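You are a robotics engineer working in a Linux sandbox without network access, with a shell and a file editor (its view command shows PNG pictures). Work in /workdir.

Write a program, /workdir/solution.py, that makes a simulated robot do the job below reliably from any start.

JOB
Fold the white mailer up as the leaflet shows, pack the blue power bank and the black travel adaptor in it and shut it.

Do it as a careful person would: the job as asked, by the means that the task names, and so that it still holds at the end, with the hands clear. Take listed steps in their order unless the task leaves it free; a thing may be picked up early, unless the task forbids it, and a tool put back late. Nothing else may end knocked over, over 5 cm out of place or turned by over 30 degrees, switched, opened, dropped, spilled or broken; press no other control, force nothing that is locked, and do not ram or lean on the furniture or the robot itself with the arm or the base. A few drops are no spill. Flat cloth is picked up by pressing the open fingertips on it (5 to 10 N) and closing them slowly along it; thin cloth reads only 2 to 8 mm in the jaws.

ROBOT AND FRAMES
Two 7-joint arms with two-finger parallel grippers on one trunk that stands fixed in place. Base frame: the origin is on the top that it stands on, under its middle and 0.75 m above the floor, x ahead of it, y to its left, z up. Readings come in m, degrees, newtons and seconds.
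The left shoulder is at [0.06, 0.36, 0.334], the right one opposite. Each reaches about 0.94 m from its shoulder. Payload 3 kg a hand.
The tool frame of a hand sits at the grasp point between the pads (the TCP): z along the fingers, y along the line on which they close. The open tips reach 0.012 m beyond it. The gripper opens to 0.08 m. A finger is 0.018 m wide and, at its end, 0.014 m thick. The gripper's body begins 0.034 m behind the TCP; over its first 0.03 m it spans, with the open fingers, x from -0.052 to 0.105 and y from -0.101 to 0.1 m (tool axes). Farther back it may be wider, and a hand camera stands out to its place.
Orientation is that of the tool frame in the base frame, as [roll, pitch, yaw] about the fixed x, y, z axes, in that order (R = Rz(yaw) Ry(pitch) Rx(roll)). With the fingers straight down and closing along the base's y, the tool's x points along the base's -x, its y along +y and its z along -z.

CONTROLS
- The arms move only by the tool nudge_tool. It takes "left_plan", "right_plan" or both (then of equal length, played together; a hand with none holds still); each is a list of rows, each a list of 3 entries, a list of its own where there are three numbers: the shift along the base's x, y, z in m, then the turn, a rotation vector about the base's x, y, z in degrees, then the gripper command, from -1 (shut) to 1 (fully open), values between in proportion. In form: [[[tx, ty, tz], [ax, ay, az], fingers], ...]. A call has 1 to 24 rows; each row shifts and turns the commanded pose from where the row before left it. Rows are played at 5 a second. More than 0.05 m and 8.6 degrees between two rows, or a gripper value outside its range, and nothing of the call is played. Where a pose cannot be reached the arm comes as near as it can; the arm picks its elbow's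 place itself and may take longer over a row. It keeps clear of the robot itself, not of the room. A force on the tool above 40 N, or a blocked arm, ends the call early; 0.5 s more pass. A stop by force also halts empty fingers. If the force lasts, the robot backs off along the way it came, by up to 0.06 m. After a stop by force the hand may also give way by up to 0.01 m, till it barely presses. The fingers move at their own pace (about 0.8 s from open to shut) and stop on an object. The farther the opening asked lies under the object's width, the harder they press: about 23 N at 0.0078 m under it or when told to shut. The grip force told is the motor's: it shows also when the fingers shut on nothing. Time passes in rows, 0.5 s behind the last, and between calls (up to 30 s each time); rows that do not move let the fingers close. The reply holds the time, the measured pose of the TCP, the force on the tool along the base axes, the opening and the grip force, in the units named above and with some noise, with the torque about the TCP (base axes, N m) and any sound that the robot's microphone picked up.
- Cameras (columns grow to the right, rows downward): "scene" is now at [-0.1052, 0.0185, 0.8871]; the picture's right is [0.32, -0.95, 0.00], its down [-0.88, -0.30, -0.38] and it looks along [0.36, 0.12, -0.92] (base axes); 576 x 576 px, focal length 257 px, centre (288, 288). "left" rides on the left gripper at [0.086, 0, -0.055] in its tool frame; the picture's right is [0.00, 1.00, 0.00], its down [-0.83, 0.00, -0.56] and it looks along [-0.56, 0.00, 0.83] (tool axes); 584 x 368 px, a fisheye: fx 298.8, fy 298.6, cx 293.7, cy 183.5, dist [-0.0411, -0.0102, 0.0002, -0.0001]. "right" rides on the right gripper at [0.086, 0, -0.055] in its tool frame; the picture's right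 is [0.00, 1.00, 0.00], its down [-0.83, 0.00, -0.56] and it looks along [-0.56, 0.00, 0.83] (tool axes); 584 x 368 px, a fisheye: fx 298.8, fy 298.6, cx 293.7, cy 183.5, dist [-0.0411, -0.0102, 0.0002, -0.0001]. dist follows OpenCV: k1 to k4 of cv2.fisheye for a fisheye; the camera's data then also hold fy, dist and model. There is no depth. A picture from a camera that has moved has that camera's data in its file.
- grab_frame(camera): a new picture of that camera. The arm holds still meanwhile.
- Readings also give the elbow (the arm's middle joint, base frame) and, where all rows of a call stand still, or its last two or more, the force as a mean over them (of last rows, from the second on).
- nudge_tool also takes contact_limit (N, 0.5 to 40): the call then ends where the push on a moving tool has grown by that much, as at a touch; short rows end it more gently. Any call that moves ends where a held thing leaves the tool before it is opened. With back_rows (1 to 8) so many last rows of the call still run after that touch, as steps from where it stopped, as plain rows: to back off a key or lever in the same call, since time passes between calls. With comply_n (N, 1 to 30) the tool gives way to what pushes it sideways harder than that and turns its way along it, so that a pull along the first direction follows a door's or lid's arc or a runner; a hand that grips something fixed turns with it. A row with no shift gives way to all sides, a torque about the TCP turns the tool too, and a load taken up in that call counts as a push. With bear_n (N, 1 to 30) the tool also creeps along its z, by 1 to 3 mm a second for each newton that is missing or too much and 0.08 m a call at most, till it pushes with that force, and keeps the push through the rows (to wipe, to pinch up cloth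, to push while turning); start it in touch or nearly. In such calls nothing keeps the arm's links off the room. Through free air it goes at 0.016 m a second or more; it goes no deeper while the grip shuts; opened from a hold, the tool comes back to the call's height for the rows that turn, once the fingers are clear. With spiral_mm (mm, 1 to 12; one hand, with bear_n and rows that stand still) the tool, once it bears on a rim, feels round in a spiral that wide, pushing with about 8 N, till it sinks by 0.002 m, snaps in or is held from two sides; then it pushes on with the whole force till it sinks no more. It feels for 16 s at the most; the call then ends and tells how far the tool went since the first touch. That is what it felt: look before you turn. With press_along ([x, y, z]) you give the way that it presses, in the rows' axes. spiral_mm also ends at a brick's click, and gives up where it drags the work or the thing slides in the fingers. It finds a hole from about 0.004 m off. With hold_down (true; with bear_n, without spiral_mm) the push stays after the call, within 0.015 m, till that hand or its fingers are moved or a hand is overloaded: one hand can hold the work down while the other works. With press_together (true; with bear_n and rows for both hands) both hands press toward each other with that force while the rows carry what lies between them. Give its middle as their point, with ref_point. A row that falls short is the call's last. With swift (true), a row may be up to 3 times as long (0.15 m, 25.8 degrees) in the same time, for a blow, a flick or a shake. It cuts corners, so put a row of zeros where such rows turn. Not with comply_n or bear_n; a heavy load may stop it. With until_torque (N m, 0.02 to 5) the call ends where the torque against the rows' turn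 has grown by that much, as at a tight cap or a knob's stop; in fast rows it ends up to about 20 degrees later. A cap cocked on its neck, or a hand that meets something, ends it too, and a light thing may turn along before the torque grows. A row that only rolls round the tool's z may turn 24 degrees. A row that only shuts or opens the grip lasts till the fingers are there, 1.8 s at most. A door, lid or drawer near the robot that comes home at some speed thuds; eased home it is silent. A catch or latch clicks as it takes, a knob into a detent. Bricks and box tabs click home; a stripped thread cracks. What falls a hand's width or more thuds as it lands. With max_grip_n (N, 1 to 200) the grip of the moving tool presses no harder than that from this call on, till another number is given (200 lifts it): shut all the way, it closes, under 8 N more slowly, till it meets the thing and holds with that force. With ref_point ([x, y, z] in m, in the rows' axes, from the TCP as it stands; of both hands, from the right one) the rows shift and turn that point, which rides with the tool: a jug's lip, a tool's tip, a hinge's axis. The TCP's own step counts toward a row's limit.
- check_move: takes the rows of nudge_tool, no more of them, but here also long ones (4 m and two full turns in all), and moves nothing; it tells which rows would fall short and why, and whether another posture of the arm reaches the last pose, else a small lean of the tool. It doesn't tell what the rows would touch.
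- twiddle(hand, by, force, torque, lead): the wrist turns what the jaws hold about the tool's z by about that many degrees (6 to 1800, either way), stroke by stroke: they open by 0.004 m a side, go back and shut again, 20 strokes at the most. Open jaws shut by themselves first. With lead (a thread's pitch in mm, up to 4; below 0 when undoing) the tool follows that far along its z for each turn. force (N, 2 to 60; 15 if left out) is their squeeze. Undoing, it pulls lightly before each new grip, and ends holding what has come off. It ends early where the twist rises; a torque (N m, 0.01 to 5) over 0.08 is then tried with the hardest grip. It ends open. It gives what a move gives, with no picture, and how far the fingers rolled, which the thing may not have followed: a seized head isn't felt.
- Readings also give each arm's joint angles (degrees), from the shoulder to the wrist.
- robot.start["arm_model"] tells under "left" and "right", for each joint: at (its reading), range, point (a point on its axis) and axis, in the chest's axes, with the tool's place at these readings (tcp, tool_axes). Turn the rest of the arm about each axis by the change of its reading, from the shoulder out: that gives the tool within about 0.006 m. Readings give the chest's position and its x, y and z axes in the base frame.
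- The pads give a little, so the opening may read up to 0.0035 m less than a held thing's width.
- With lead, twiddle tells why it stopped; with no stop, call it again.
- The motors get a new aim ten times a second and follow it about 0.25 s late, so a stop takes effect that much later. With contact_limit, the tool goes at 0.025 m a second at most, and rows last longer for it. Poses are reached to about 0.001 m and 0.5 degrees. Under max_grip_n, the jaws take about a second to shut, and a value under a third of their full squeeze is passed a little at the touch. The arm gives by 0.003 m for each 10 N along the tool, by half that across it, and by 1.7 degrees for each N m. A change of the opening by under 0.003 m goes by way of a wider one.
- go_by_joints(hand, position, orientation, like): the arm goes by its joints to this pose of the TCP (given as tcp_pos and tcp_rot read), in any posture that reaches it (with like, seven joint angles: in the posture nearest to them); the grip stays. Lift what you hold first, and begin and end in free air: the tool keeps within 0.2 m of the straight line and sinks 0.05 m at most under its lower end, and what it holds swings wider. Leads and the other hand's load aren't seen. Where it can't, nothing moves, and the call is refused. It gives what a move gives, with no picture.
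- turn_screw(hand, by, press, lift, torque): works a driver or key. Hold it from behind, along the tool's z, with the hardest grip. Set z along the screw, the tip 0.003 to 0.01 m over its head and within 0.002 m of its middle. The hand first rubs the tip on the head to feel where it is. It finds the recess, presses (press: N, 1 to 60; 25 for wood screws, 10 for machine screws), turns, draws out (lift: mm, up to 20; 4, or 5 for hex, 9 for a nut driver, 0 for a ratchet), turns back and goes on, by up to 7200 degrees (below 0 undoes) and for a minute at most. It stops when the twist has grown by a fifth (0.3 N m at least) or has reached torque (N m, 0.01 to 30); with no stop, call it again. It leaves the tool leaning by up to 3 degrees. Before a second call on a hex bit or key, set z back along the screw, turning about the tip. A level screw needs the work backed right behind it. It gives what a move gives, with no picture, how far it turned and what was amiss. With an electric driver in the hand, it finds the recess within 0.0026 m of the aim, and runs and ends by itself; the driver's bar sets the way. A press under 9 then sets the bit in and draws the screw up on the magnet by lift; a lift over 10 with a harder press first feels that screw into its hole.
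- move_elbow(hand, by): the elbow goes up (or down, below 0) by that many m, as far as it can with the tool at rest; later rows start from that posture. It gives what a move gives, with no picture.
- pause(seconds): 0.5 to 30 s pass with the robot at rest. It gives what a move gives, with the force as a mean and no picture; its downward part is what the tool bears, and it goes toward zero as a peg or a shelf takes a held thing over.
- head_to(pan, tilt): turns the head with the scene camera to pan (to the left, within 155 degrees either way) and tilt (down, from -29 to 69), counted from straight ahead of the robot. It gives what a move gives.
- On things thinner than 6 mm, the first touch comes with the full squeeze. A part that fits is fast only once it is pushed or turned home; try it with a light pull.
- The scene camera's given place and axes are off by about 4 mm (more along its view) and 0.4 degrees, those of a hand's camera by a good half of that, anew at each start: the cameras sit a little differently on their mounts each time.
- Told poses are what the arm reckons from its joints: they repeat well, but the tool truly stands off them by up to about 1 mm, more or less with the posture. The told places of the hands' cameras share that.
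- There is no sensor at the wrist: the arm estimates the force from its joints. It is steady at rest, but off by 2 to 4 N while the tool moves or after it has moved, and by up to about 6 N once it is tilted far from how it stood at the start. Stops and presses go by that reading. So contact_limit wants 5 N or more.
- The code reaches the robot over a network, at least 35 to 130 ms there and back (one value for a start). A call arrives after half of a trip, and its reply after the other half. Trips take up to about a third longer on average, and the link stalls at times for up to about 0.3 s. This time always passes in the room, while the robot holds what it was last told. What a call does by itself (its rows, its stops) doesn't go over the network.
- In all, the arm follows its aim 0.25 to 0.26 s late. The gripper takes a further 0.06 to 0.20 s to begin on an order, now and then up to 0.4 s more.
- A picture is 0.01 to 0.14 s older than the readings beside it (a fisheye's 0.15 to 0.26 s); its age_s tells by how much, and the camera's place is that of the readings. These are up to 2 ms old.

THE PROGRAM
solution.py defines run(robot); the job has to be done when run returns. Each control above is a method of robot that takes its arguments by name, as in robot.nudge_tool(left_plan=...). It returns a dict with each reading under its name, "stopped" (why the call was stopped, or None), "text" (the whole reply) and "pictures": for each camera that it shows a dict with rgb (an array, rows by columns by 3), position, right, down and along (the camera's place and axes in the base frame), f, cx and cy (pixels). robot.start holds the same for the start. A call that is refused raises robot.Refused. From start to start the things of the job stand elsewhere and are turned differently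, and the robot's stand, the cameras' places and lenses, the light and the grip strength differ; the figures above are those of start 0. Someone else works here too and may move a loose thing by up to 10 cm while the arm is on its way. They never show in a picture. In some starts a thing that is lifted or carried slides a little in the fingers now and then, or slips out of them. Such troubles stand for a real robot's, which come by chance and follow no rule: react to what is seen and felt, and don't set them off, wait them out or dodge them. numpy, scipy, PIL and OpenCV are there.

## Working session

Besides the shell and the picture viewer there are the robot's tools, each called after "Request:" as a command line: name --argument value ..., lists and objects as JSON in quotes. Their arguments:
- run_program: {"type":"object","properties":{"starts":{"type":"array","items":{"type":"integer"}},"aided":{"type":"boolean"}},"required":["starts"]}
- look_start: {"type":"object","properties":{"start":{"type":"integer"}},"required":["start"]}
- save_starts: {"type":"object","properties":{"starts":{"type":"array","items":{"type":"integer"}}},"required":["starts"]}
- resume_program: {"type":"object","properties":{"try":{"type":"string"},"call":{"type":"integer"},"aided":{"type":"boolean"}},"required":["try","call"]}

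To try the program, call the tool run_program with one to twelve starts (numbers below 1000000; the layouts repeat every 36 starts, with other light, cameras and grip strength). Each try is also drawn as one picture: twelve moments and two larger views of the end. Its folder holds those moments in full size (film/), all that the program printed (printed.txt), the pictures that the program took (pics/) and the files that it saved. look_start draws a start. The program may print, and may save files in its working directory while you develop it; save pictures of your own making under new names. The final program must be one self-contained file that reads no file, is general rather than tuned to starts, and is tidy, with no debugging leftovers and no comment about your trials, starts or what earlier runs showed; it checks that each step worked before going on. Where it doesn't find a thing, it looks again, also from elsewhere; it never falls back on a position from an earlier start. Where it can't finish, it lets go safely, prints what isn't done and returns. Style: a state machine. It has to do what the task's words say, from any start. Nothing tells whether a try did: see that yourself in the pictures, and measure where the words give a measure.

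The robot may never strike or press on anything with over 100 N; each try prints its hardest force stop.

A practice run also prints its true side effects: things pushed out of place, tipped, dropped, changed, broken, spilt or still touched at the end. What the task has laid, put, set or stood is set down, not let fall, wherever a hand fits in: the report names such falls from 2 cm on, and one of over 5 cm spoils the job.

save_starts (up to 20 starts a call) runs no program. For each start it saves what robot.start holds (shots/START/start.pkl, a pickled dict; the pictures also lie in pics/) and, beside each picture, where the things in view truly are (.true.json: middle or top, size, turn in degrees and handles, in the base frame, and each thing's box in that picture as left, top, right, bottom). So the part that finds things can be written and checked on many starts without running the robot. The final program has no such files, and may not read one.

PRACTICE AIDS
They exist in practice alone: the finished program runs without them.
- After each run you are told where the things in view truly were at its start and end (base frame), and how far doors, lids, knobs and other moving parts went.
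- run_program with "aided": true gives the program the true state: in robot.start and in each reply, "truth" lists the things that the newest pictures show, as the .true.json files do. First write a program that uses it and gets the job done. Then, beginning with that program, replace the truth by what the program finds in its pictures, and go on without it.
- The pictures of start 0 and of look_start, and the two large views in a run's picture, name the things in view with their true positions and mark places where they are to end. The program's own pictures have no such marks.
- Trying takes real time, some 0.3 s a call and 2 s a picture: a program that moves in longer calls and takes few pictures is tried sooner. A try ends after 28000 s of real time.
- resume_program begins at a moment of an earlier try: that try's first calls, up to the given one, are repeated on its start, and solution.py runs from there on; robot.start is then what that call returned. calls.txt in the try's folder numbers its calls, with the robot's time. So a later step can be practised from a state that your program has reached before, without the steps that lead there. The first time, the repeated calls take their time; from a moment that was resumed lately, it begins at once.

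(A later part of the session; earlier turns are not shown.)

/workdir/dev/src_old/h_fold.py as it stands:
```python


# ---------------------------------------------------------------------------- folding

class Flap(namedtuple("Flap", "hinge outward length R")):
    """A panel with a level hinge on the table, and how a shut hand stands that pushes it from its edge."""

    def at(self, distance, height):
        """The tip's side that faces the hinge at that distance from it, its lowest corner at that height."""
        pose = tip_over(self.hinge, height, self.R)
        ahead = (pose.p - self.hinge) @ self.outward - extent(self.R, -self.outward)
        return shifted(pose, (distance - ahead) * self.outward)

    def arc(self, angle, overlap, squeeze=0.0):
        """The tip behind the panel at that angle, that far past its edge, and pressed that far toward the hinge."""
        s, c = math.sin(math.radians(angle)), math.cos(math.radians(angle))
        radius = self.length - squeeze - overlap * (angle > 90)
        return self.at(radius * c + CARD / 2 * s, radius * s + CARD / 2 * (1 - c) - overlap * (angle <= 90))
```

```bash
cd /workdir; ls; ls dev dev/src; wc -l dev/src/*.py; cat dev/build.sh
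```

```text
__pycache__
dev
pics
runs
shots
solution.py
start0
tmp
dev:
build.sh
cam.py
data.py
devtools.py
e1.py
e10.py
e11.py
e2.py
e3.py
e4.py
e5.py
e6.py
e7.py
e8.py
e9.py
fitcol.py
fold.py
full_truth.py
kin.py
last.sh
lg.sh
lib.py
lidsim.py
logs.sh
mk.sh
mock.py
off.py
per.py
push.py
res.py
seg.sh
short.sh
src
src_069
src_old
steps.py
steps2.py
steps3.py
steps4.py
tconf.py
titems.py
tlay.py
tpush.py
tshape.py
x1.py
x2.py
x3.py
x4.py
x5.py
x6.py
x7.py
x8.py
x9.py
y1.py
y2.py
y3.py
y4.py
y5.py
y6.py
y7.py
y8.py
y9.py
z1.py

dev/src:
a_geo.py
b_arm.py
c_blank.py
d1_view.py
d2_model.py
d3_find.py
d4_shape.py
e_eyes.py
f_items.py
g_slide.py
h_fold.py
i_job.py
    77 dev/src/a_geo.py
   333 dev/src/b_arm.py
   185 dev/src/c_blank.py
    91 dev/src/d1_view.py
   176 dev/src/d2_model.py
   134 dev/src/d3_find.py
   124 dev/src/d4_shape.py
   193 dev/src/e_eyes.py
   176 dev/src/f_items.py
    82 dev/src/g_slide.py
   524 dev/src/h_fold.py
   159 dev/src/i_job.py
  2254 total
#!/bin/bash
cd /workdir; cat dev/src/*.py dev/devtools.py "$@" > solution.py; python3 -m py_compile solution.py
```

```bash
cd /workdir; cat dev/src/a_geo.py dev/src/b_arm.py dev/src/c_blank.py
```

```text
import itertools
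import math
import re
from collections import namedtuple

import cv2
import numpy as np
from scipy.spatial.transform import Rotation

# ---------------------------------------------------------------------------- geometry

Pose = namedtuple("Pose", "p R")
HANDS = ("left", "right")
SIDE = {"left": 1, "right": -1}
OTHER = {"left": "right", "right": "left"}
UP = np.array([0.0, 0.0, 1.0])
DOWN = np.diag([-1.0, 1.0, -1.0])
TIP = 0.0124
TIP_CORNERS = np.array([(x, y, TIP) for x in (-0.009, 0.009) for y in (-0.0145, 0.0145)])


class Trouble(Exception):
    """A step that did not work."""


def vec(*values):
    return np.array(values, float)


def heading(degrees):
    return vec(math.cos(math.radians(degrees)), math.sin(math.radians(degrees)), 0)


def bearing(v):
    return math.degrees(math.atan2(v[1], v[0]))


def wrap(degrees, middle=0.0):
    return (degrees - middle + 180) % 360 - 180 + middle


def about(axis, degrees):
    return Rotation.from_rotvec(np.asarray(axis) * degrees, degrees=True).as_matrix()


def turned(v, degrees):
    """Plane vectors turned about the origin; broadcasts."""
    c, s = np.cos(np.radians(degrees)), np.sin(np.radians(degrees))
    return np.stack([c * v[..., 0] - s * v[..., 1], s * v[..., 0] + c * v[..., 1]], -1)


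def attitude(yaw, lean=0.0, toward=0.0):
    """Fingers down with the camera on the side opposite to yaw, the wrist leaning toward a bearing."""
    return about(heading(toward + 90), lean) @ about(UP, yaw) @ DOWN


def extent(R, direction):
    """How far the shut fingertips stand out from the TCP along a direction."""
    return float((TIP_CORNERS @ R.T @ direction).max())


def tip_over(point, height, R):
    """The pose with the shut fingertips over a point and their lowest corner at a height."""
    p = vec(point[0], point[1], 0) - R[:, 2] * TIP
    p[2] = height + extent(R, -UP)
    return Pose(p, R)


def shifted(pose, shift):
    return Pose(pose.p + shift, pose.R)


def between(a, b):
    """The shift and the turn that lead from one pose to another."""
    return b.p - a.p, Rotation.from_matrix(b.R @ a.R.T).as_rotvec(degrees=True)


# ---------------------------------------------------------------------------- model of the arms

FOOT = {"left": vec(0.06, 0.36, 0), "right": vec(0.06, -0.36, 0)}
JOINT_LOW = vec(-164, -99, -164, 6, -164, -33, -209)
JOINT_HIGH = vec(164, 99, 164, 174, 164, 179, 119)
LINKS = ((0, 0.333, 0), (0, 0, -90), (0, 0.316, 90), (0.0825, 0, 90), (-0.0825, 0.384, -90), (0, 0, 90),
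         (0.088, 0, 90))
# Capsules (link, end, end, radius); link 7 is the tool frame.
CAPSULES = ((0, (0, 0, -0.27), (0, 0, -0.2), 0.075), (0, (0, 0, -0.15), (0, 0, 0), 0.06),
            (0, (0, -0.07, 0), (0, 0.07, 0), 0.06), (2, (0, 0, -0.22), (0, 0, -0.07), 0.06),
            (2, (0.0825, -0.06, 0), (0.0825, 0.06, 0), 0.055), (4, (0, 0, -0.32), (0, 0, -0.2), 0.055),
            (4, (0, -0.04, -0.2), (0, -0.085, -0.05), 0.04), (4, (0, 0, 0), (0, -0.08, 0), 0.05),
            (5, (0.088, -0.01, 0), (0.088, 0.04, 0), 0.046), (6, (0, 0, 0.06), (0, 0, 0.09), 0.045),
            (7, (0, -0.075, -0.068), (0, 0.075, -0.068), 0.034), (7, (0.04, 0, -0.09), (0.088, 0, -0.062), 0.022))
BALLS_EACH = 5
WRIST_BALLS = slice(6 * BALLS_EACH, None)
POST = np.array([(0, 0, 0.02, 0.05)] + [(x, 0, 0.085, 0.032) for x in (-0.08, -0.04, 0, 0.025, 0.048)]
                + [(-0.16 * (z - 0.1), 0, z, 0.022) for z in np.arange(0.12, 0.85, 0.03)])


def link_frames(hand, q):
    m = -SIDE[hand]
    angles = np.radians([m * q[0], q[1], m * q[2], -q[3], m * q[4], 180 - q[5], m * q[6] + 180])
    frame, frames = np.eye(4), []
    frame[:3, 3] = FOOT[hand] + 0.001 * UP
    for (a, d, twist), angle in zip(LINKS, angles):
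        ct, st = math.cos(math.radians(twist)), math.sin(math.radians(twist))
        c, s = math.cos(angle), math.sin(angle)
        frame = frame @ np.array([[c, -s, 0, a], [s * ct, c * ct, -st, -st * d], [s * st, c * st, ct, ct * d],
                                  [0, 0, 0, 1]])
        frames.append(frame)
    tool = frame.copy()
    tool[:3, 3] += 0.2072 * frame[:3, 2]
    return frames + [tool]


def polar(hand, pose):
    """A pose as seen from the arm's foot: bearing, radius, height, twist of the hand and its lean."""
    offset = pose.p - FOOT[hand]
    azimuth = bearing(offset)
    R = about(UP, -azimuth) @ pose.R
    axis = np.cross(UP, -R[:, 2])
    lean = axis * math.degrees(math.acos(np.clip(-R[2, 2], -1, 1))) / max(np.linalg.norm(axis), 1e-9)
    level = about(lean, -1) @ R
    twist = wrap(bearing(-level[:, 0]), -45 * SIDE[hand])
    return vec(azimuth, math.hypot(*offset[:2]), pose.p[2], twist, lean[0], lean[1])


def from_polar(hand, values):
    azimuth, radius, height, twist, lean_x, lean_y = values
    R = about(UP, azimuth) @ about(vec(lean_x, lean_y, 0), 1) @ about(UP, twist) @ DOWN
    return Pose(FOOT[hand] + radius * heading(azimuth) + height * UP, R)


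def posture(hand, pose):
    """Joint angles with the elbow up that reach a pose, or None."""
    m = -SIDE[hand]
    azimuth, _, _, twist, _, _ = polar(hand, pose)
    q = vec(m * azimuth, 15, 0, 145, 0, 20, np.clip(-m * twist, -205, 115))
    for i in range(40):
        frames = link_frames(hand, q)
        tool = frames[7]
        error = np.r_[pose.p - tool[:3, 3], 0.3 * Rotation.from_matrix(pose.R @ tool[:3, :3].T).as_rotvec()]
        if i > 8 and np.linalg.norm(error) < 1e-4:
            return q
        axes = np.array([f[:3, 2] for f in frames[:7]]) * vec(m, 1, m, -1, m, -1, m)[:, None]
        arms = tool[:3, 3] - np.array([f[:3, 3] for f in frames[:7]])
        jacobian = np.vstack([np.cross(axes, arms).T, 0.3 * axes.T])
        inverse = jacobian.T @ np.linalg.inv(jacobian @ jacobian.T + 1e-5 * np.eye(6))
        change = np.degrees(inverse @ error)
        if i < 8:
            change -= 0.6 * (np.eye(7) - inverse @ jacobian) @ (q * vec(0, 0, 1, 0, 1, 0, 0))
        q = np.clip(q + change * min(1, 20 / max(np.abs(change).max(), 1e-9)), JOINT_LOW, JOINT_HIGH)
    return None


def balls(hand, q):
    """The arm as balls: rows of x, y, z, radius."""
    frames, rows = link_frames(hand, q), []
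    for link, a, b, radius in CAPSULES:
        points = np.linspace(a, b, BALLS_EACH) @ frames[link][:3, :3].T + frames[link][:3, 3]
        rows.append(np.c_[points, np.full(BALLS_EACH, radius)])
    return np.vstack(rows)


def gap_between(a, b):
    return float((np.linalg.norm(a[:, None, :3] - b[None, :, :3], axis=2) - a[:, None, 3] - b[None, :, 3]).min())


def clearance(hand, q, other_q):
    """The least room between an arm and its own foot, the post and the other arm."""
    own = balls(hand, q)
    return min(gap_between(own[WRIST_BALLS], own[:3 * BALLS_EACH]), gap_between(own, POST),
               gap_between(own, balls(OTHER[hand], other_q)) - 0.015)


# ---------------------------------------------------------------------------- moving the arms

OPEN = 0.08
HOVER = 0.2
ROOMY = 0.33


def above(hand, pose, height):
    """The place at a height over a pose, moved away from the arm's foot where it would be cramped."""
    x, y, _ = pose.p - FOOT[hand]
    if math.hypot(x, y) < ROOMY and (x > 0.09 or pose.p[1] * SIDE[hand] > 0.1):
        x, y = (math.sqrt(ROOMY ** 2 - y ** 2), y) if abs(y) < 0.25 else vec(x, y) * ROOMY / math.hypot(x, y)
    return Pose(FOOT[hand] + (x, y, height), pose.R)


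def rest_pose(hand):
    return Pose(FOOT[hand] + vec(0.36, 0, 0.26), attitude(0))


REST_POSTURE = {hand: posture(hand, rest_pose(hand)) for hand in HANDS}


class Rig:
    """Keeps track of the commanded poses and turns paths of poses into rows."""

    def __init__(self, robot):
        self.robot = robot
        self.reading = robot.start
        self.aim = {hand: self.pose(hand) for hand in HANDS}
        self.opening = {hand: self.gap(hand) for hand in HANDS}
        self.walls = (vec(-1, -1), vec(1, 1))
        self.clicks = 0

    def call(self, name, **arguments):
        reply = getattr(self.robot, name)(**arguments)
        if "time_s" in reply:
            self.reading = reply
            self.clicks += reply["text"].count("click")
        return reply

    def pose(self, hand):
        R = Rotation.from_euler("xyz", self.reading[hand + "_tcp_rot"], degrees=True).as_matrix()
        return Pose(vec(*self.reading[hand + "_tcp_pos"]), R)

    def joints(self, hand):
        return vec(*self.reading[hand + "_joint angles"])

    def force(self, hand):
        return vec(*self.reading[hand + "_contact_force"])

    def gap(self, hand):
        return self.reading[hand + "_finger_gap"]

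    def spaced(self, paths, step):
        """The paths cut into poses that lie no more than a row apart."""
        poses = {hand: [self.aim[hand]] for hand in paths}
        for i in range(max(len(path) for path in paths.values())):
            moves = {hand: between(poses[hand][-1], path[min(i, len(path) - 1)]) for hand, path in paths.items()}
            count = max(1, *(math.ceil(max(np.linalg.norm(shift) / step, np.linalg.norm(turn) / 8.4) - 1e-6)
                             for shift, turn in moves.values()))
            for hand, (shift, turn) in moves.items():
                p, R = poses[hand][-1]
                poses[hand] += [Pose(p + shift * k / count, about(turn, k / count) @ R) for k in range(1, count + 1)]
        return {hand: path[1:] for hand, path in poses.items()}

    def play(self, poses, options):
        """Plays poses as rows; gives the number of the row at which it stopped, or None."""
        count = len(next(iter(poses.values())))
        size = math.ceil(count / math.ceil(count / 24))
        for first in range(0, count, size):
            plans = {}
            for hand, path in poses.items():
                part = [self.aim[hand]] + path[first:first + size]
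                fingers = float(np.clip(2 * self.opening[hand] / OPEN - 1, -1, 1))
                plans[hand + "_plan"] = [[v.tolist() for v in between(a, b)] + [fingers] for a, b in zip(part, part[1:])]
                self.aim[hand] = part[-1]
            reply = self.call("nudge_tool", **plans, **options)
            if reply["stopped"] or "out of reach" in reply["text"]:
                self.aim.update({hand: self.pose(hand) for hand in (HANDS if reply["stopped"] else poses)})
                row = re.search(r"in row (\d+)", reply["stopped"] or "")
                return first + (int(row.group(1)) if row else size) - 1
        return None

    def move(self, paths, step=0.048, wait=0, **options):
        """Plays a pose or a list of poses for each hand named; False if it was stopped or fell short.

        A hand that stands by takes up its press again after a stop. After a mere jolt the rest is tried more slowly.
        """
        paths = {hand: [path] if isinstance(path, Pose) else path for hand, path in paths.items()}
        standing = {hand: self.aim[hand] for hand in HANDS if hand not in paths}
        for attempt in range(3):
            poses = {hand: path + path[-1:] * wait for hand, path in self.spaced(paths, step).items()}
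            row = self.play(poses, options)
            if row is None:
                return True
            reason = self.reading["stopped"] or ""
            jolt = "passed its limit" in reason and max(np.linalg.norm(self.force(hand)) for hand in HANDS) < 30
            for hand, press in standing.items():
                for _ in range(3):
                    if np.linalg.norm(self.aim[hand].p - press.p) > 0.0005:
                        self.play(self.spaced({hand: [press]}, 0.0015), {})
            if "contact_limit" in options or not (jolt or "left the tool" in reason):
                break
            off = sum(np.linalg.norm([pose.p - self.aim[hand].p for pose in path[:row + 1]], axis=1)
                      for hand, path in poses.items())
            paths = {hand: path[int(np.argmin(off)):] for hand, path in poses.items()}
            step = min(step, 0.02) / 2
        return False

    def must(self, paths, **options):
        if not self.move(paths, **options):
            raise Trouble("a move was stopped or fell short")

    def feel(self, hand, pose, step=0.001, limit=5):
        """Moves a hand toward a pose; True if it touched something on the way."""
        return not self.move({hand: pose}, step=step, contact_limit=limit)

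    def find_edge(self, hand, touching, outward):
        """Feels for an edge that the hand should meet at a pose; gives how much farther out it is."""
        for _ in range(3):
            if not self.feel(hand, shifted(touching, -0.008 * outward)):
                raise Trouble("the finger missed an edge")
            error = (self.pose(hand).p - touching.p) @ outward
            if error < 0.0025:
                break
        return error * outward

    def grip(self, hand, opening, **options):
        self.opening[hand] = opening
        self.move({hand: self.aim[hand]}, **options)

    def dwell(self, seconds=3):
        self.call("pause", seconds=seconds)

    def by(self, hand, shift, **options):
        return self.move({hand: shifted(self.aim[hand], shift)}, **options)

    def travel(self, hand, goal):
        """Takes a hand through free air by its joints, which also puts its elbow right."""
        q = posture(hand, goal)
        if q is None:
            raise Trouble("the %s hand does not reach there" % hand)
        if np.linalg.norm(self.aim[hand].p - goal.p) > 0.002 or np.abs(q - self.joints(hand)).max() > 8:
            try:
                reply = self.call("go_by_joints", hand=hand, position=goal.p.tolist(), like=q.tolist(),
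                                  orientation=Rotation.from_matrix(goal.R).as_euler("xyz", degrees=True).tolist())
                self.aim[hand] = self.pose(hand) if reply["stopped"] else goal
            except self.robot.Refused:
                self.swing(hand, goal)
        if np.linalg.norm(self.pose(hand).p - goal.p) > 0.005:
            self.must({hand: goal}, step=0.03)

    def passage(self, hand, goal):
        """The least room that an arm has on its way to a pose."""
        q = posture(hand, goal)
        way = [] if q is None else np.linspace(self.joints(hand), q, 9)[1:]
        return min((clearance(hand, step, self.joints(OTHER[hand])) for step in way), default=-1.0)

    def spread(self, goals):
        """Takes both hands to their poses, first the one that has more room."""
        for hand in sorted(goals, key=lambda name: -self.passage(name, goals[name])):
            if self.passage(hand, goals[hand]) < -0.012:
                self.rest(hand)
            self.travel(hand, goals[hand])

    def swing(self, hand, goal):
        """Takes a hand round its own foot."""
        ends = polar(hand, self.aim[hand]), polar(hand, goal)
        self.must({hand: [from_polar(hand, values) for values in np.linspace(*ends, 16)[1:]]})

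    def hover(self, hand, pose, opening):
        self.opening[hand] = opening
        self.travel(hand, above(hand, pose, max(HOVER, pose.p[2] + 0.03)))

    def descend(self, poses, over):
        """Brings hovering hands down to that far over their poses."""
        self.must({hand: [above(hand, pose, min(self.aim[hand].p[2], pose.p[2] + over + 0.02)),
                          shifted(pose, over * UP)] for hand, pose in poses.items()}, step=0.025)

    def leave(self, *hands, over=0.03):
        """Lifts hands straight up by that much, and then on to where they hover."""
        paths = {}
        for hand in hands:
            pose = self.aim[hand]
            clear = pose.p[2] + over + 0.02
            if pose.p[2] < HOVER - 0.01:
                paths[hand] = [shifted(pose, over / 2 * UP), shifted(pose, over * UP), above(hand, pose, clear),
                               above(hand, pose, max(HOVER, clear))]
        if paths:
            self.must(paths)

    def rest(self, *hands):
        for hand in hands:
            self.travel(hand, rest_pose(hand))

    def press(self, hand, pose, depth=0.005):
        """Holds card down under fingertips that are to stand on it at a pose."""
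        self.descend({hand: pose}, 0.003)
        self.must({hand: shifted(pose, -depth * UP)}, step=0.0015)

    def seat(self, poses):
        """Feels for the table under fingertips and sets them just clear of it; gives their heights."""
        self.descend(poses, 0.003)
        self.must({hand: shifted(pose, -0.003 * UP) for hand, pose in poses.items()}, step=0.001, wait=2)
        felt = {hand: self.pose(hand).p[2] - pose.p[2] for hand, pose in poses.items()}
        if max(felt.values()) > 0.002:
            raise Trouble("a fingertip came down on something")
        heights = {hand: (height if height > -0.002 else 0.0004) + 0.0008 for hand, height in felt.items()}
        self.must({hand: shifted(pose, heights[hand] * UP) for hand, pose in poses.items()}, wait=1)
        return heights

    def let_go(self, *hands):
        """Opens what is pinched and takes the hands up."""
        for hand in hands:
            if self.aim[hand].p[2] < HOVER - 0.01:
                if self.gap(hand) > 0.0015:
                    self.grip(hand, min(OPEN, self.gap(hand) + 0.016), max_grip_n=200)
                self.by(hand, 0.04 * UP, step=0.01)
                self.move({hand: above(hand, self.aim[hand], max(HOVER, self.aim[hand].p[2]))}, step=0.025)

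    def ease(self, hand, pose):
        """How far a pose keeps from the joints' ends and from the rest of the robot: 1 is ample, under 0 too little."""
        q = posture(hand, pose)
        if q is None:
            return -1.0
        joints = min((q - JOINT_LOW).min(), (JOINT_HIGH - q).min() + 2, (q[5] + 9) * 1.2, (100 - abs(q[4])) / 2)
        room = clearance(hand, q, REST_POSTURE[OTHER[hand]])
        body = balls(hand, q)
        walls = (np.minimum(body[:, :2] - self.walls[0], self.walls[1] - body[:, :2]) - body[:, 3:]).min()
        return min(1.0, (joints - 4) / 12, (room - 0.012) / 0.03, walls / 0.02)

    def can_work(self, hand, *poses):
        """Whether a hand comes down on the first of these poses and reaches them all with ease."""
        way = (above(hand, poses[0], HOVER), shifted(poses[0], 0.06 * UP))
        return all(self.ease(hand, pose) > 0.3 for pose in poses + way)




# ---------------------------------------------------------------------------- the blank and the room

# The mailer's frame: X along the front wall, Y from the middle of the bottom toward the lid.
CARD = 0.003
HALF_OUTLINE = np.array([
    (0.012, -0.134), (0.090, -0.134), (0.090, -0.132), (0.121, -0.130), (0.146, -0.116), (0.146, -0.0628),
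    (0.166, -0.0628), (0.166, -0.0588), (0.243, -0.056), (0.243, 0.056), (0.166, 0.0588), (0.166, 0.0628),
    (0.146, 0.0628), (0.146, 0.116), (0.121, 0.130), (0.090, 0.132), (0.082, 0.137), (0.093, 0.138), (0.105, 0.144),
    (0.121, 0.157), (0.133, 0.170), (0.145, 0.187), (0.145, 0.224), (0.082, 0.246), (0.082, 0.253), (0.0765, 0.253),
    (0.0765, 0.298), (0.071, 0.312), (0.057, 0.318)])
OUTLINE = np.vstack([HALF_OUTLINE, HALF_OUTLINE[::-1] * (-1, 1)])
MIDDLE = vec(0, 0.061)


class Place(namedtuple("Place", "x y yaw")):
    """Where a thing lies on the table."""

    def at(self, X=0.0, Y=0.0, z=0.0):
        return vec(self.x, self.y, z) + X * heading(self.yaw) + Y * heading(self.yaw + 90)

    def spread(self, points):
        return turned(points, self.yaw) + (self.x, self.y)

    def moved(self, shift):
        return Place(self.x + shift[0], self.y + shift[1], self.yaw)


Item = namedtuple("Item", "name width length height ways")  # ways: from how many sides it can be gripped
BANK = Item("blue power bank", 0.054, 0.1, 0.022, 2)
ADAPTOR = Item("black travel adaptor", 0.05, 0.056, 0.026, 4)
ITEMS = (BANK, ADAPTOR)
Shape = namedtuple("Shape", "place angles")


def footprint(item, place):
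    return place.spread(np.array([(-1, -1), (1, -1), (1, 1), (-1, 1)]) * (item.width / 2, item.length / 2))


class Room:
    """A map of the table: its bounds and what else lies on it."""

    CELL = 0.01
    CORNER = vec(-0.6, -1.2)
    SHAPE = (150, 240)

    def __init__(self, table, clutter):
        self.table = table
        self.clutter = clutter
        self.amid_clutter = cv2.erode(clutter.astype(np.uint8), np.ones((7, 7), np.uint8))
        self.update([])

    @classmethod
    def cells(cls):
        return np.stack(np.indices(cls.SHAPE), -1) * cls.CELL + cls.CORNER

    def update(self, outlines):
        taken = self.clutter.astype(np.uint8)
        for outline in outlines:
            cv2.fillPoly(taken, [np.round((outline - self.CORNER) / self.CELL)[:, ::-1].astype(np.int32)], 1)
        self.free = self.CELL * (cv2.distanceTransform(1 - taken, cv2.DIST_L2, 5).clip(0, 100)
                                 - cv2.distanceTransform(taken, cv2.DIST_L2, 5))

    def walls(self):
        """The lowest and the highest x and y that the arms may take up: a wall may stand at the table's far edges."""
        x0, x1, y0, y1 = self.table
        return vec(-1, min(y0, -0.55)), vec(max(x1, 0.72) - 0.005, y1)

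    def index(self, points):
        index = np.clip(np.round((points[..., :2] - self.CORNER) / self.CELL), 0, np.array(self.SHAPE) - 1).astype(int)
        return index[..., 0], index[..., 1]

    def distance(self, points):
        """From points to the nearest thing on the table."""
        return self.free[self.index(points)]

    def littered(self, point):
        return self.amid_clutter[self.index(point)]

    def inside(self, points):
        """From points to the table's edge; below 0 beyond it."""
        x0, x1, y0, y1 = self.table
        x, y = points[..., 0], points[..., 1]
        return np.minimum(np.minimum(x - x0, x1 - x), np.minimum(y - y0, y1 - y))


# ---------------------------------------------------------------------------- planning how the flat blank slides

GYRATION = 0.15
PUSH_LENGTHS = vec(0.008, 0.016, 0.026, 0.04, 0.06, 0.08, 0.105, 0.13, 0.16, 0.19, 0.22, 0.25)
RIM = OUTLINE[[3, 4, 8, 9, 21, 22, 27, 28]]
RIM = np.vstack([RIM, RIM * (-1, 1), [(0, -0.134), (0, 0.318), (0.243, 0), (-0.243, 0)]]) - MIDDLE
Pushes = namedtuple("Pushes", "way turn shift tip")


def edge_pushes():
    """For seats of a fingertip round the blank and lengths of a push: how the blank and the tip move."""
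    seats = []
    for a, b, count in (((0.035, -0.134), (0.095, -0.134), 3), ((0.146, -0.101), (0.146, -0.095), 1),
                        ((0.185, -0.058), (0.22, -0.057), 2), ((0.243, -0.035), (0.243, 0.035), 3),
                        ((0.22, 0.057), (0.185, 0.058), 2), ((0.146, 0.095), (0.146, 0.101), 1),
                        ((0.145, 0.205), (0.145, 0.21), 1), ((0.125, 0.231), (0.115, 0.2345), 1),
                        ((0.0765, 0.285), (0.0765, 0.29), 1), ((0.04, 0.318), (0.0, 0.318), 2)):
        inward = heading(bearing(np.subtract(b, a)) + 90)[:2]
        seats += [(point - 0.012 * inward, inward, (-14, 0, 14)) for point in np.linspace(a, b, count)]
    for point, way, spread in (((0.158, -0.075), 135, 50), ((0.158, 0.075), -135, 50), ((0.127, 0.143), -174, 50),
                               ((0.089, 0.256), -145, 40)):
        seats.append((vec(*point), heading(way)[:2], np.linspace(-spread, spread, 5)))
    seats += [(point * (-1, 1), way * (-1, 1), slants) for point, way, slants in seats if point[0] > 1e-6]
    seat, way, force = np.array([(point - MIDDLE, way, turned(way, slant))
                                 for point, way, slants in seats for slant in slants]).transpose(1, 0, 2)
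    spin = (seat[:, 0] * force[:, 1] - seat[:, 1] * force[:, 0]) / GYRATION ** 2
    spin[np.abs(spin) < 1e-3] = 1e-3
    speed = np.linalg.norm(force + spin[:, None] * turned(seat, 90), axis=1)
    turn = np.degrees((spin / speed)[:, None] * PUSH_LENGTHS)
    pole = (turned(force, 90) / spin[:, None])[:, None]
    shift = pole - turned(pole, turn)
    tip = np.concatenate([(seat - 0.03 * way)[:, None], seat[:, None], shift + turned(seat[:, None], turn)], 1)
    return Pushes(way, turn, shift, tip)


PUSHES = edge_pushes()


def within_reach(hand, points, room):
    """Where an upright hand can work on the table."""
    radius = np.linalg.norm(points - FOOT[hand][:2], axis=-1)
    x, outward = points[..., 0], points[..., 1] * SIDE[hand]
    return ((radius > 0.32) & (radius < 0.72) & (x > np.where(outward > 0.15, 0.2, 0.15)) & (outward > -0.16)
            & (outward < 0.62) & (room.distance(points) > 0.035))


def plan_slide(place, goal, room):
    """The first move of a cheap series of pushes on the edge, which turn, and drags, which shift.

    Gives (None, shift, None) for a drag and (hand, path of the fingertip, bearing of its way in) for a push.
    """
    def middle(p):
        return np.r_[p.spread(MIDDLE), p.yaw]

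    def risk(states):
        rim = states[:, None, :2] + turned(RIM[None], states[:, 2:])
        hit = np.maximum(0.02 - room.distance(rim).min(1), 0)
        overhang = np.maximum(-room.inside(rim).min(1) - 0.08, 0)
        return (hit / 0.015) ** 2 + (overhang / 0.04) ** 2

    start, end = middle(place), middle(goal)
    askew, way = abs(wrap(start[2] - end[2])), end[:2] - start[:2]
    if askew < 2 or askew < min(45, 250 * np.linalg.norm(way)) and risk(np.linspace(start, end, 4)[1:]).max() < 0.5:
        return None, way, None
    spots = np.array([(x, y) for x in np.arange(0.11, 0.26, 0.035) for y in np.arange(-0.16, 0.17, 0.08)] + [end[:2]])
    states, cost, first = start[None], np.zeros(1), None
    best_cost, best_move = math.inf, None
    for _ in range(8):
        tips = states[:, None, None, :2] + turned(PUSHES.tip[None], states[:, 2][:, None, None])
        left, right = (np.logical_and.accumulate(within_reach(hand, tips, room), 2)[:, :, 2:] for hand in HANDS)
        i, j, k = np.nonzero(left | right)
        pushed = np.c_[states[i, :2] + turned(PUSHES.shift[j, k], states[i, 2]), states[i, 2] + PUSHES.turn[j, k]]
        risks = np.zeros(left.shape)
        risks[i, j, k] = risk(pushed)
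        push_cost = cost[i] + 1 + np.maximum.accumulate(risks, 2)[i, j, k] + 0.6 * (PUSH_LENGTHS[k] / 0.25) ** 2
        use_right = right[i, j, k] & (~left[i, j, k] | (tips[i, j, 1, 1] + tips[i, j, k + 2, 1] > 0))
        m, n = np.indices((len(states), len(spots))).reshape(2, -1)
        dragged = np.c_[spots[n], states[m, 2]]
        way = np.linalg.norm((dragged - states[m])[:, :2], axis=1)
        drag_cost = (cost[m] + 0.7 + way / 0.1 + np.maximum(risk(dragged), risk((dragged + states[m]) / 2))
                     + 10 * (way < 0.02))
        first = np.vstack([np.c_[j, k, use_right], np.c_[n, n * 0 - 1, n * 0]]) if first is None else first[np.r_[i, m]]
        states, cost = np.vstack([pushed, dragged]), np.r_[push_cost, drag_cost]
        askew = np.abs(wrap(states[:, 2] - end[2]))
        remainder = np.linalg.norm((states - end)[:, :2], axis=1) / 0.1
        total = cost + remainder + np.where(askew < 3.4, askew / 3.4, 50 + askew / 3)
        if total.min() < best_cost:
            best_cost, best_move = total.min(), first[total.argmin()]
        order = np.argsort(cost + 0.7 * remainder + askew / 17)[:3000]
        distinct = np.unique(np.round(states[order] / (0.03, 0.04, 11.5)).astype(int), axis=0, return_index=True)[1]
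        keep = order[np.sort(distinct)[:30]]
        states, cost, first = states[keep], cost[keep], first[keep]
        if cost.min() + 1 > best_cost:
            break
    j, k, hand = best_move
    if k < 0:
        return None, spots[j] - start[:2], None
    return HANDS[hand], start[:2] + turned(PUSHES.tip[j, :k + 3], place.yaw), bearing(PUSHES.way[j]) + place.yaw
```

```bash
cd /workdir; sed -n 1,330p dev/src/h_fold.py
```

```text
# ---------------------------------------------------------------------------- folding

# Where the mailer has to lie for each step, so that both arms have room and the table still bears it.
FLAT_PLACE = Place(0.052, 0, -90)
WING_PLACE = Place(0.122, 0, -90)
BACK_PLACE = Place(0.16, 0, -90)
SIDE_PLACE = {"left": Place(0.292, -0.04, -90), "right": Place(0.292, 0.075, -90)}
LAST_WALL_PLACE = Place(0.334, -0.077, -83)
PACK_PLACE = Place(0.28, 0, -90)

SPRUNG = 16  # The angle at which a panel rests after its first lift.
# Angles of a side's outer wall and of its inner wall against that, as the side is first lifted and then rolled.
SIDE_LIFT = ((3, 11), (7, 13), (10, 15), (13, 19), (16, 23), (19, 26), (25, 29), (31, 32), (38, 35), (45, 38), (50, 42))
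SIDE_RAISE = ((18, 2), (22, 3), (25, 5), (27, 11), (28, 22), (33, 25), (38, 29), (45, 33), (52, 37), (62, 41), (75, 46))
SIDE_ROLL = ((87, 55), (90, 70), (90, 80), (90, 90))
# Opening, X and height of fingertips that squeeze a side; they rise as its tabs ride up on the bottom.
SIDE_SQUEEZE = ((0.04, 0.0755, 0.033), (0.032, 0.0795, 0.033), (0.024, 0.0835, 0.032), (0.02, 0.085, 0.0335),
                (0.016, 0.087, 0.0355), (0.012, 0.0885, 0.0375), (0.0085, 0.0895, 0.039))
# Slope of the lid, distance of the rear fingertip from its hinge, and opening, as the lid is shut.
LID_SHUT = ((133, 0.11, 0.044), (133, 0.103, 0.044), (133, 0.095, 0.048), (133, 0.085, 0.052), (134, 0.077, 0.052),
            (139, 0.07, 0.052), (143, 0.066, 0.052), (148, 0.065, 0.052), (154, 0.065, 0.052), (157, 0.065, 0.058))
LID_HOME = ((159, 0.065, 0.066), (161, 0.065, 0.073), (164, 0.066, 0.08), (172, 0.066, 0.08), (178, 0.066, 0.08),
            (183, 0.066, 0.08))
LID_HINGE = vec(0.063, 0.074)


def slope(degrees):
    return heading(degrees)[:2]


def side_edge(outer, inner, length=0.07):
    """X and height of the point on the outside of an inner wall that lies that far from its hinge."""
    return (vec(0.093, CARD / 2) + 0.073 * slope(outer) + 0.007 * slope(outer + inner / 2)
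            + length * slope(outer + inner) + CARD / 2 * slope(outer + inner - 90))


def rise(shape, hand):
    """How high the free edge of a side stands."""
    outer, top, inner = (shape.angles[name] for name in of(hand, SIDE_PARTS))
    return side_edge(outer, top + inner)[1]


def near(place, goal, distance=0.012, angle=3.0):
    return np.linalg.norm(place.at() - goal.at()) < distance and abs(wrap(place.yaw - goal.yaw)) < angle


class Flap(namedtuple("Flap", "hinge outward length R")):
    """A panel with a level hinge on the table, and how a shut hand stands that pushes it from its edge."""

    def at(self, distance, height):
        """The tip's side that faces the hinge at that distance from it, its lowest corner at that height."""
        pose = tip_over(self.hinge, height, self.R)
        ahead = (pose.p - self.hinge) @ self.outward - extent(self.R, -self.outward)
        return shifted(pose, (distance - ahead) * self.outward)

    def beyond(self, gap, height):
        return self.at(self.length + gap, height)

    def arc(self, angle, overlap, squeeze=0.0):
        """The tip behind the panel at that angle, that far past its edge, and pressed that far toward the hinge."""
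        c, s = slope(angle)
        radius = self.length - squeeze - overlap * (angle > 90)
        return self.at(radius * c + CARD / 2 * s, radius * s + CARD / 2 * (1 - c) - overlap * (angle <= 90))


class Folder:
    """The folds of the mailer. Card springs back, so each crease is bent well past where it is to stay."""

    def __init__(self, rig, eyes):
        self.rig, self.eyes = rig, eyes

    def approach(self, hand, pose, opening):
        """Hovers over a pose and makes sure that the mailer is still where it was."""
        self.rig.hover(hand, pose, opening)
        self.eyes.confirm(hand)

    def hold_down(self, hand, pose, opening, depth=0.005):
        self.rig.rest(OTHER[hand])
        self.approach(hand, pose, opening)
        self.rig.press(hand, pose, depth)

    def pinch(self, hand, pose, **options):
        rig = self.rig
        rig.opening[hand] = 0.01
        rig.must({hand: pose}, step=0.003)
        rig.grip(hand, 0, **options)
        if not 0.0012 < rig.gap(hand) < 0.006:
            raise Trouble("the fingers missed the card")

    # ------------------------------------------------------------------------ panels with a level hinge

    def prise(self, flaps):
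        """Lifts flat panels by pushing on their cut edges, so that they stay far enough up for a finger.

        Gives the flaps as they were felt.
        """
        rig = self.rig
        heights = rig.seat({hand: flap.beyond(0.008, 0) for hand, flap in flaps.items()})
        if len(flaps) == 1:
            (hand, flap), = flaps.items()
            error = rig.find_edge(hand, flap.beyond(0, heights[hand]), flap.outward)
            flaps = {hand: flap._replace(hinge=flap.hinge + error)}
        rig.must({hand: flap.beyond(-0.003, heights[hand]) for hand, flap in flaps.items()}, step=0.002, wait=1)
        rig.must({hand: [flap.arc(angle, -heights[hand], 0.003) for angle in np.linspace(2, 47, 10)]
                  for hand, flap in flaps.items()})
        rig.must({hand: [flap.arc(47, 0, -0.006), flap.beyond(0.01, 0.6 * flap.length)]
                  for hand, flap in flaps.items()}, step=0.012)
        return flaps

    def bend(self, flaps, start, top, overlap):
        """Pushes raised panels over to the top angle, with the tips at last that far past their edges."""
        rig = self.rig
        start = min(start, 80)
        rig.must({hand: [flap.arc(start, -0.02, -0.008), flap.arc(start, 0.011, -0.007)]
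                  for hand, flap in flaps.items()}, step=0.012)
        up = np.r_[np.linspace(start, min(top, 90), math.ceil((90 - start) / 7) + 1), np.arange(top, 95, -6.0)[::-1]]
        rig.must({hand: [flap.arc(angle, np.interp(angle, (90, 120, max(top, 121)), (0.011, 0.013, overlap)),
                                  0.002 * (angle < 110)) for angle in up] for hand, flap in flaps.items()})
        rig.dwell()
        rig.must({hand: [flap.arc(angle, np.interp(angle, (120, max(top, 121)), (0.013, overlap)))
                         for angle in np.arange(top - 10, 0.55 * top - 25, -10)] for hand, flap in flaps.items()})

    def fold_flap(self, hand, flap, angle, top, overlap=0.013):
        self.rig.hover(hand, flap.beyond(0.008, 0), 0)
        if angle < 13:
            flap = self.prise({hand: flap})[hand]
        else:
            self.rig.descend({hand: flap.arc(min(angle, 80), 0, -0.008)}, 0.02)
        self.bend({hand: flap}, max(angle, SPRUNG), top, overlap)

    def crease_tuck(self, shape):
        """The tuck flap is left springy: pressing on the front wall, it keeps the lid shut."""
        box = shape.place
        self.hold_down("left", tip_over(box.at(-0.068, 0.12), CARD, attitude(box.yaw + 18)), 0.04)
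        flap = Flap(box.at(0.04, 0.254), heading(box.yaw + 90), 0.0665, attitude(box.yaw + 180))
        self.fold_flap("right", flap, shape.angles["tuck"], 112)
        self.rig.leave(*HANDS, over=0.05)

    def crease_wings(self, shape, hands):
        """Two flat wings are prised against each other; else one is folded while the other hand holds the lid."""
        rig, box = self.rig, shape.place
        broad = {hand: Flap(box.at(-SIDE[hand] * 0.082, 0.206), heading(box.yaw + 90 + 90 * SIDE[hand]), 0.063,
                            attitude(box.yaw + 90)) for hand in HANDS}
        narrow = {hand: flap._replace(R=attitude(box.yaw + 90 - 90 * SIDE[hand])) for hand, flap in broad.items()}
        if max(shape.angles[hand + " wing"] for hand in HANDS) < 9:
            rig.hover("left", broad["left"].beyond(0.008, 0), 0)
            self.approach("right", broad["right"].beyond(0.008, 0), 0)
            self.prise(broad)
            self.bend(narrow, SPRUNG, 154, 0.024)
        else:
            hand, other = hands[0], OTHER[hands[0]]
            self.hold_down(other, tip_over(box.at(-SIDE[other] * 0.075, 0.09), CARD,
                                           attitude(box.yaw + 90 - 70 * SIDE[other])), 0)
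            self.fold_flap(hand, narrow[hand], shape.angles[hand + " wing"], 154, 0.024)
        rig.leave(*HANDS, over=0.05)

    def crease_front(self, shape):
        """The wall is lifted with the left hand close to its hinge, and bent over with that hand out of its way."""
        rig, box, front = self.rig, shape.place, shape.angles["front"]
        Y, lean, top = (-0.032, 0, 76) if front < 22 else (0.042, 4, 143)
        self.hold_down("left", tip_over(box.at(-0.115, Y), CARD, attitude(box.yaw - 90, lean, box.yaw - 90)), 0.07, 0.007)
        self.fold_flap("right", Flap(box.at(0.025, -0.0615), heading(box.yaw - 90), 0.0725, attitude(box.yaw + 180)), front, top)
        rig.leave("right", over=0.05)
        # The push may have crept the mailer toward the table's edge.
        rig.by("left", 0.003 * UP, step=0.002)
        rig.by("left", vec(np.clip(SIDE_PLACE["left"].x - 0.005 - box.x, -0.015, 0), 0, 0), step=0.003)
        rig.leave("left", over=0.05)

    # ------------------------------------------------------------------------ the back wall, by a wing of the lid

    @staticmethod
    def on_wing(box, back, short=0.0):
        """The right hand on the right wing, with the back wall at an angle and the lid level."""
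        Y, z = vec(0.0615, CARD / 2) + (0.0725 - short) * slope(back) + (0.037, 0.03)
        return Pose(box.at(0.082, Y, z), attitude(box.yaw + 90))

    def take_wing(self, shape):
        rig, pose = self.rig, self.on_wing(shape.place, shape.angles["back"])
        self.approach("right", pose, 0.03)
        rig.descend({"right": pose}, 0.05)
        rig.must({"right": pose}, step=0.015)
        self.pinch("right", pose)

    def drop_wing(self, goal, back):
        rig = self.rig
        rig.must({"right": self.on_wing(goal, back)}, step=0.012)
        self.eyes.expect(goal)
        rig.grip("right", 0.03)
        rig.leave("right", over=0.06)

    def crease_back(self, shape):
        """The wing cranks the back wall over, the left hand making way for it, and then takes the mailer forward."""
        rig, box, back = self.rig, BACK_PLACE, shape.angles["back"]
        close, aside = (tip_over(box.at(-0.058, Y), CARD, attitude(box.yaw + 90)) for Y in (0.016, -0.034))

        def crank(start, end):
            angles = np.linspace(start, end, math.ceil(abs(end - start) / 6.5) + 1)[1:]
            rig.must({"right": [self.on_wing(box, angle, 0.001) for angle in angles]})

        rig.rest("right")
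        rig.hover("left", aside, 0.04)
        self.take_wing(shape)
        rig.must({"right": self.on_wing(box, back)}, step=0.01)
        self.eyes.expect(box)
        if back < 30:
            rig.press("left", close, 0.006)
            crank(back, 88)
            back = 36
            crank(88, back)
            rig.by("left", 0.012 * UP, step=0.006)
        rig.press("left", aside, 0.0055)
        for start, end in ((back, 90), (90, 76)):
            crank(start, 138)
            rig.dwell()
            crank(138, end)
        rig.leave("left")
        self.drop_wing(SIDE_PLACE["left"], 72)

    # ------------------------------------------------------------------------ carrying by the front wall

    @staticmethod
    def on_front(box, X, lean=0.0):
        return tip_over(box.at(X, -0.0615 - lean), 0.056, attitude(box.yaw + 180))

    def take_front(self, shape, X):
        rig = self.rig
        start = self.on_front(shape.place, X, 0.05 * slope(shape.angles["front"])[0])
        rig.rest("left")
        self.approach("right", start, 0.03)
        rig.descend({"right": start}, 0.03)
        rig.must({"right": start}, step=0.015)
        self.pinch("right", self.on_front(shape.place, X), max_grip_n=200)

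    def drop_front(self, goal, X):
        rig = self.rig
        rig.move({"right": self.on_front(goal, X)}, step=0.01)
        self.eyes.expect(goal)
        rig.grip("right", 0.03)
        rig.leave("right")

    def carry(self, shape, goal):
        if shape.angles["front"] > 60:
            self.take_front(shape, 0.03)
            self.drop_front(goal, 0.03)
        else:
            self.rig.rest("left")
            self.take_wing(shape)
            self.drop_wing(goal, shape.angles["back"])

    # ------------------------------------------------------------------------ the ears

    def turn_ear(self, shape, hand, wall):
        """On a back ear the hand leans out, so that it passes the lid's wing."""
        rig, box = self.rig, shape.place
        sx, sy = -SIDE[hand], 1 if wall == "back" else -1

        def fork(angle, lean_out=0.0):
            c, s = slope(angle)
            along = sx * c * heading(box.yaw) - sy * s * heading(box.yaw + 90)
            lean = np.interp(angle, (50, 120), (0, 16)) if wall == "back" else 0
            point = box.at(sx * 0.09, sy * (0.0615 + lean_out)) + (0.049 if wall == "back" else 0.042) * along
            return tip_over(point, 0.05 - 0.009 * slope(lean)[1], attitude(bearing(-along), lean, bearing(along)))

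        start = max(shape.angles["%s %s ear" % (hand, wall)], 0)
        rig.hover(hand, fork(start, 0.012), 0.05)
        rig.descend({hand: fork(start, 0.012)}, 0.035)
        rig.must({hand: shifted(fork(start, 0.012), 0.002 * UP)}, step=0.02)
        self.pinch(hand, fork(start), max_grip_n=12)
        rig.must({hand: [fork(angle) for angle in np.arange(153, start, -8.0)[::-1]]}, wait=1)
        rig.dwell()
        rig.must({hand: [fork(angle) for angle in np.linspace(153, 88, 9)]})
        rig.grip(hand, 0.02, max_grip_n=200)
        rig.leave(hand, over=0.04)

    def turn_ears(self, shape, hand, walls):
        box, other = shape.place, OTHER[hand]
        X = 0.175 if other == "right" else -0.155
        self.hold_down(other, tip_over(box.at(X, 0.04), CARD, attitude(box.yaw + 90 - 90 * SIDE[other])), 0)
        for wall in walls:
            self.turn_ear(shape, hand, wall)
        self.rig.leave(other, over=0.01)

    def gather_ears(self, box):
        """The left hand draws both left ears together, which stands the front and back walls up and holds the box."""
        rig = self.rig
        steps = [(opening, tip_over(box.at(-0.092, Y), z, attitude(box.yaw + turn))) for opening, Y, z, turn in (
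            (0.044, 0.004, 0.07, 6), (0.036, 0.003, 0.068, 9), (0.028, 0.002, 0.066, 12), (0.02, 0.002, 0.063, 15),
            (0.012, 0.002, 0.06, 18), (0.006, 0.002, 0.057, 18), (0, 0.002, 0.056, 18))]
        rig.rest("right")
        self.approach("left", steps[0][1], steps[0][0])
        rig.descend({"left": steps[0][1]}, 0.012)
        for rig.opening["left"], pose in steps:
            rig.must({"left": pose}, step=0.002, wait=1)

    # ------------------------------------------------------------------------ the side walls

    def lift_side(self, box, hand):
        """Prises a side up on one corner of the fingertip, gets the other corner below its edge and creases it."""
        rig, sx = self.rig, -SIDE[hand]
        upright, outward = attitude(box.yaw + 90 + 90 * sx), sx * heading(box.yaw)
        radial = bearing(box.at(sx * 0.25) - FOOT[hand])
        first = upright.T @ (-0.009 * outward - 0.0145 * heading(box.yaw + 90)) + TIP * UP

        def touching(corner, Y, X, z, yaw, lean):
            R = about(heading(radial + 90), lean) @ about(UP, -sx * yaw) @ upright
            return Pose(box.at(sx * X, Y, z) - R @ corner, R)

        def on_first(X, z, yaw=6, lean=0):
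            return touching(first, -0.0145, X, z, yaw, lean)

        height = rig.seat({hand: on_first(0.251, 0)})[hand]
        box = box.moved(rig.find_edge(hand, on_first(0.243, height), outward))
        rig.must({hand: on_first(0.24, height)}, step=0.001, wait=1)
        lift = [side_edge(0, angle, 0.0665) + (0, height) for angle in (1, 3, 6, 10)]
        rig.must({hand: [on_first(*point) for point in lift]})
        X, z = lift[-1]
        flush = on_first(X, z, 0, 15)
        second = flush.R.T @ (box.at(sx * X, 0.0145, z) - flush.p)
        rig.must({hand: [on_first(X, z, 6, lean) for lean in (4, 8, 12, 15, 15)] + [on_first(X, z, 3, 15), flush]
                  + [touching(second, 0.0145, X, z, yaw, lean) for yaw, lean in (
                      (-3, 15), (-5, 15), (-5, 15), (-5, 11), (-5, 7), (-5, 3), (-5, 0), (0, 0))]})
        path = [side_edge(*angles) + (-0.0035 if angles[0] < 20 else -0.002, height) for angles in SIDE_LIFT]
        rig.must({hand: [touching(second, 0.0145, X, z, 0, 0) for X, z in path]}, step=0.01)
        rig.dwell(2)
        rig.must({hand: [on_first(0.19, 0.12, 0), on_first(0.225, 0.1, 0)]}, step=0.015)
        return box

    @staticmethod
```

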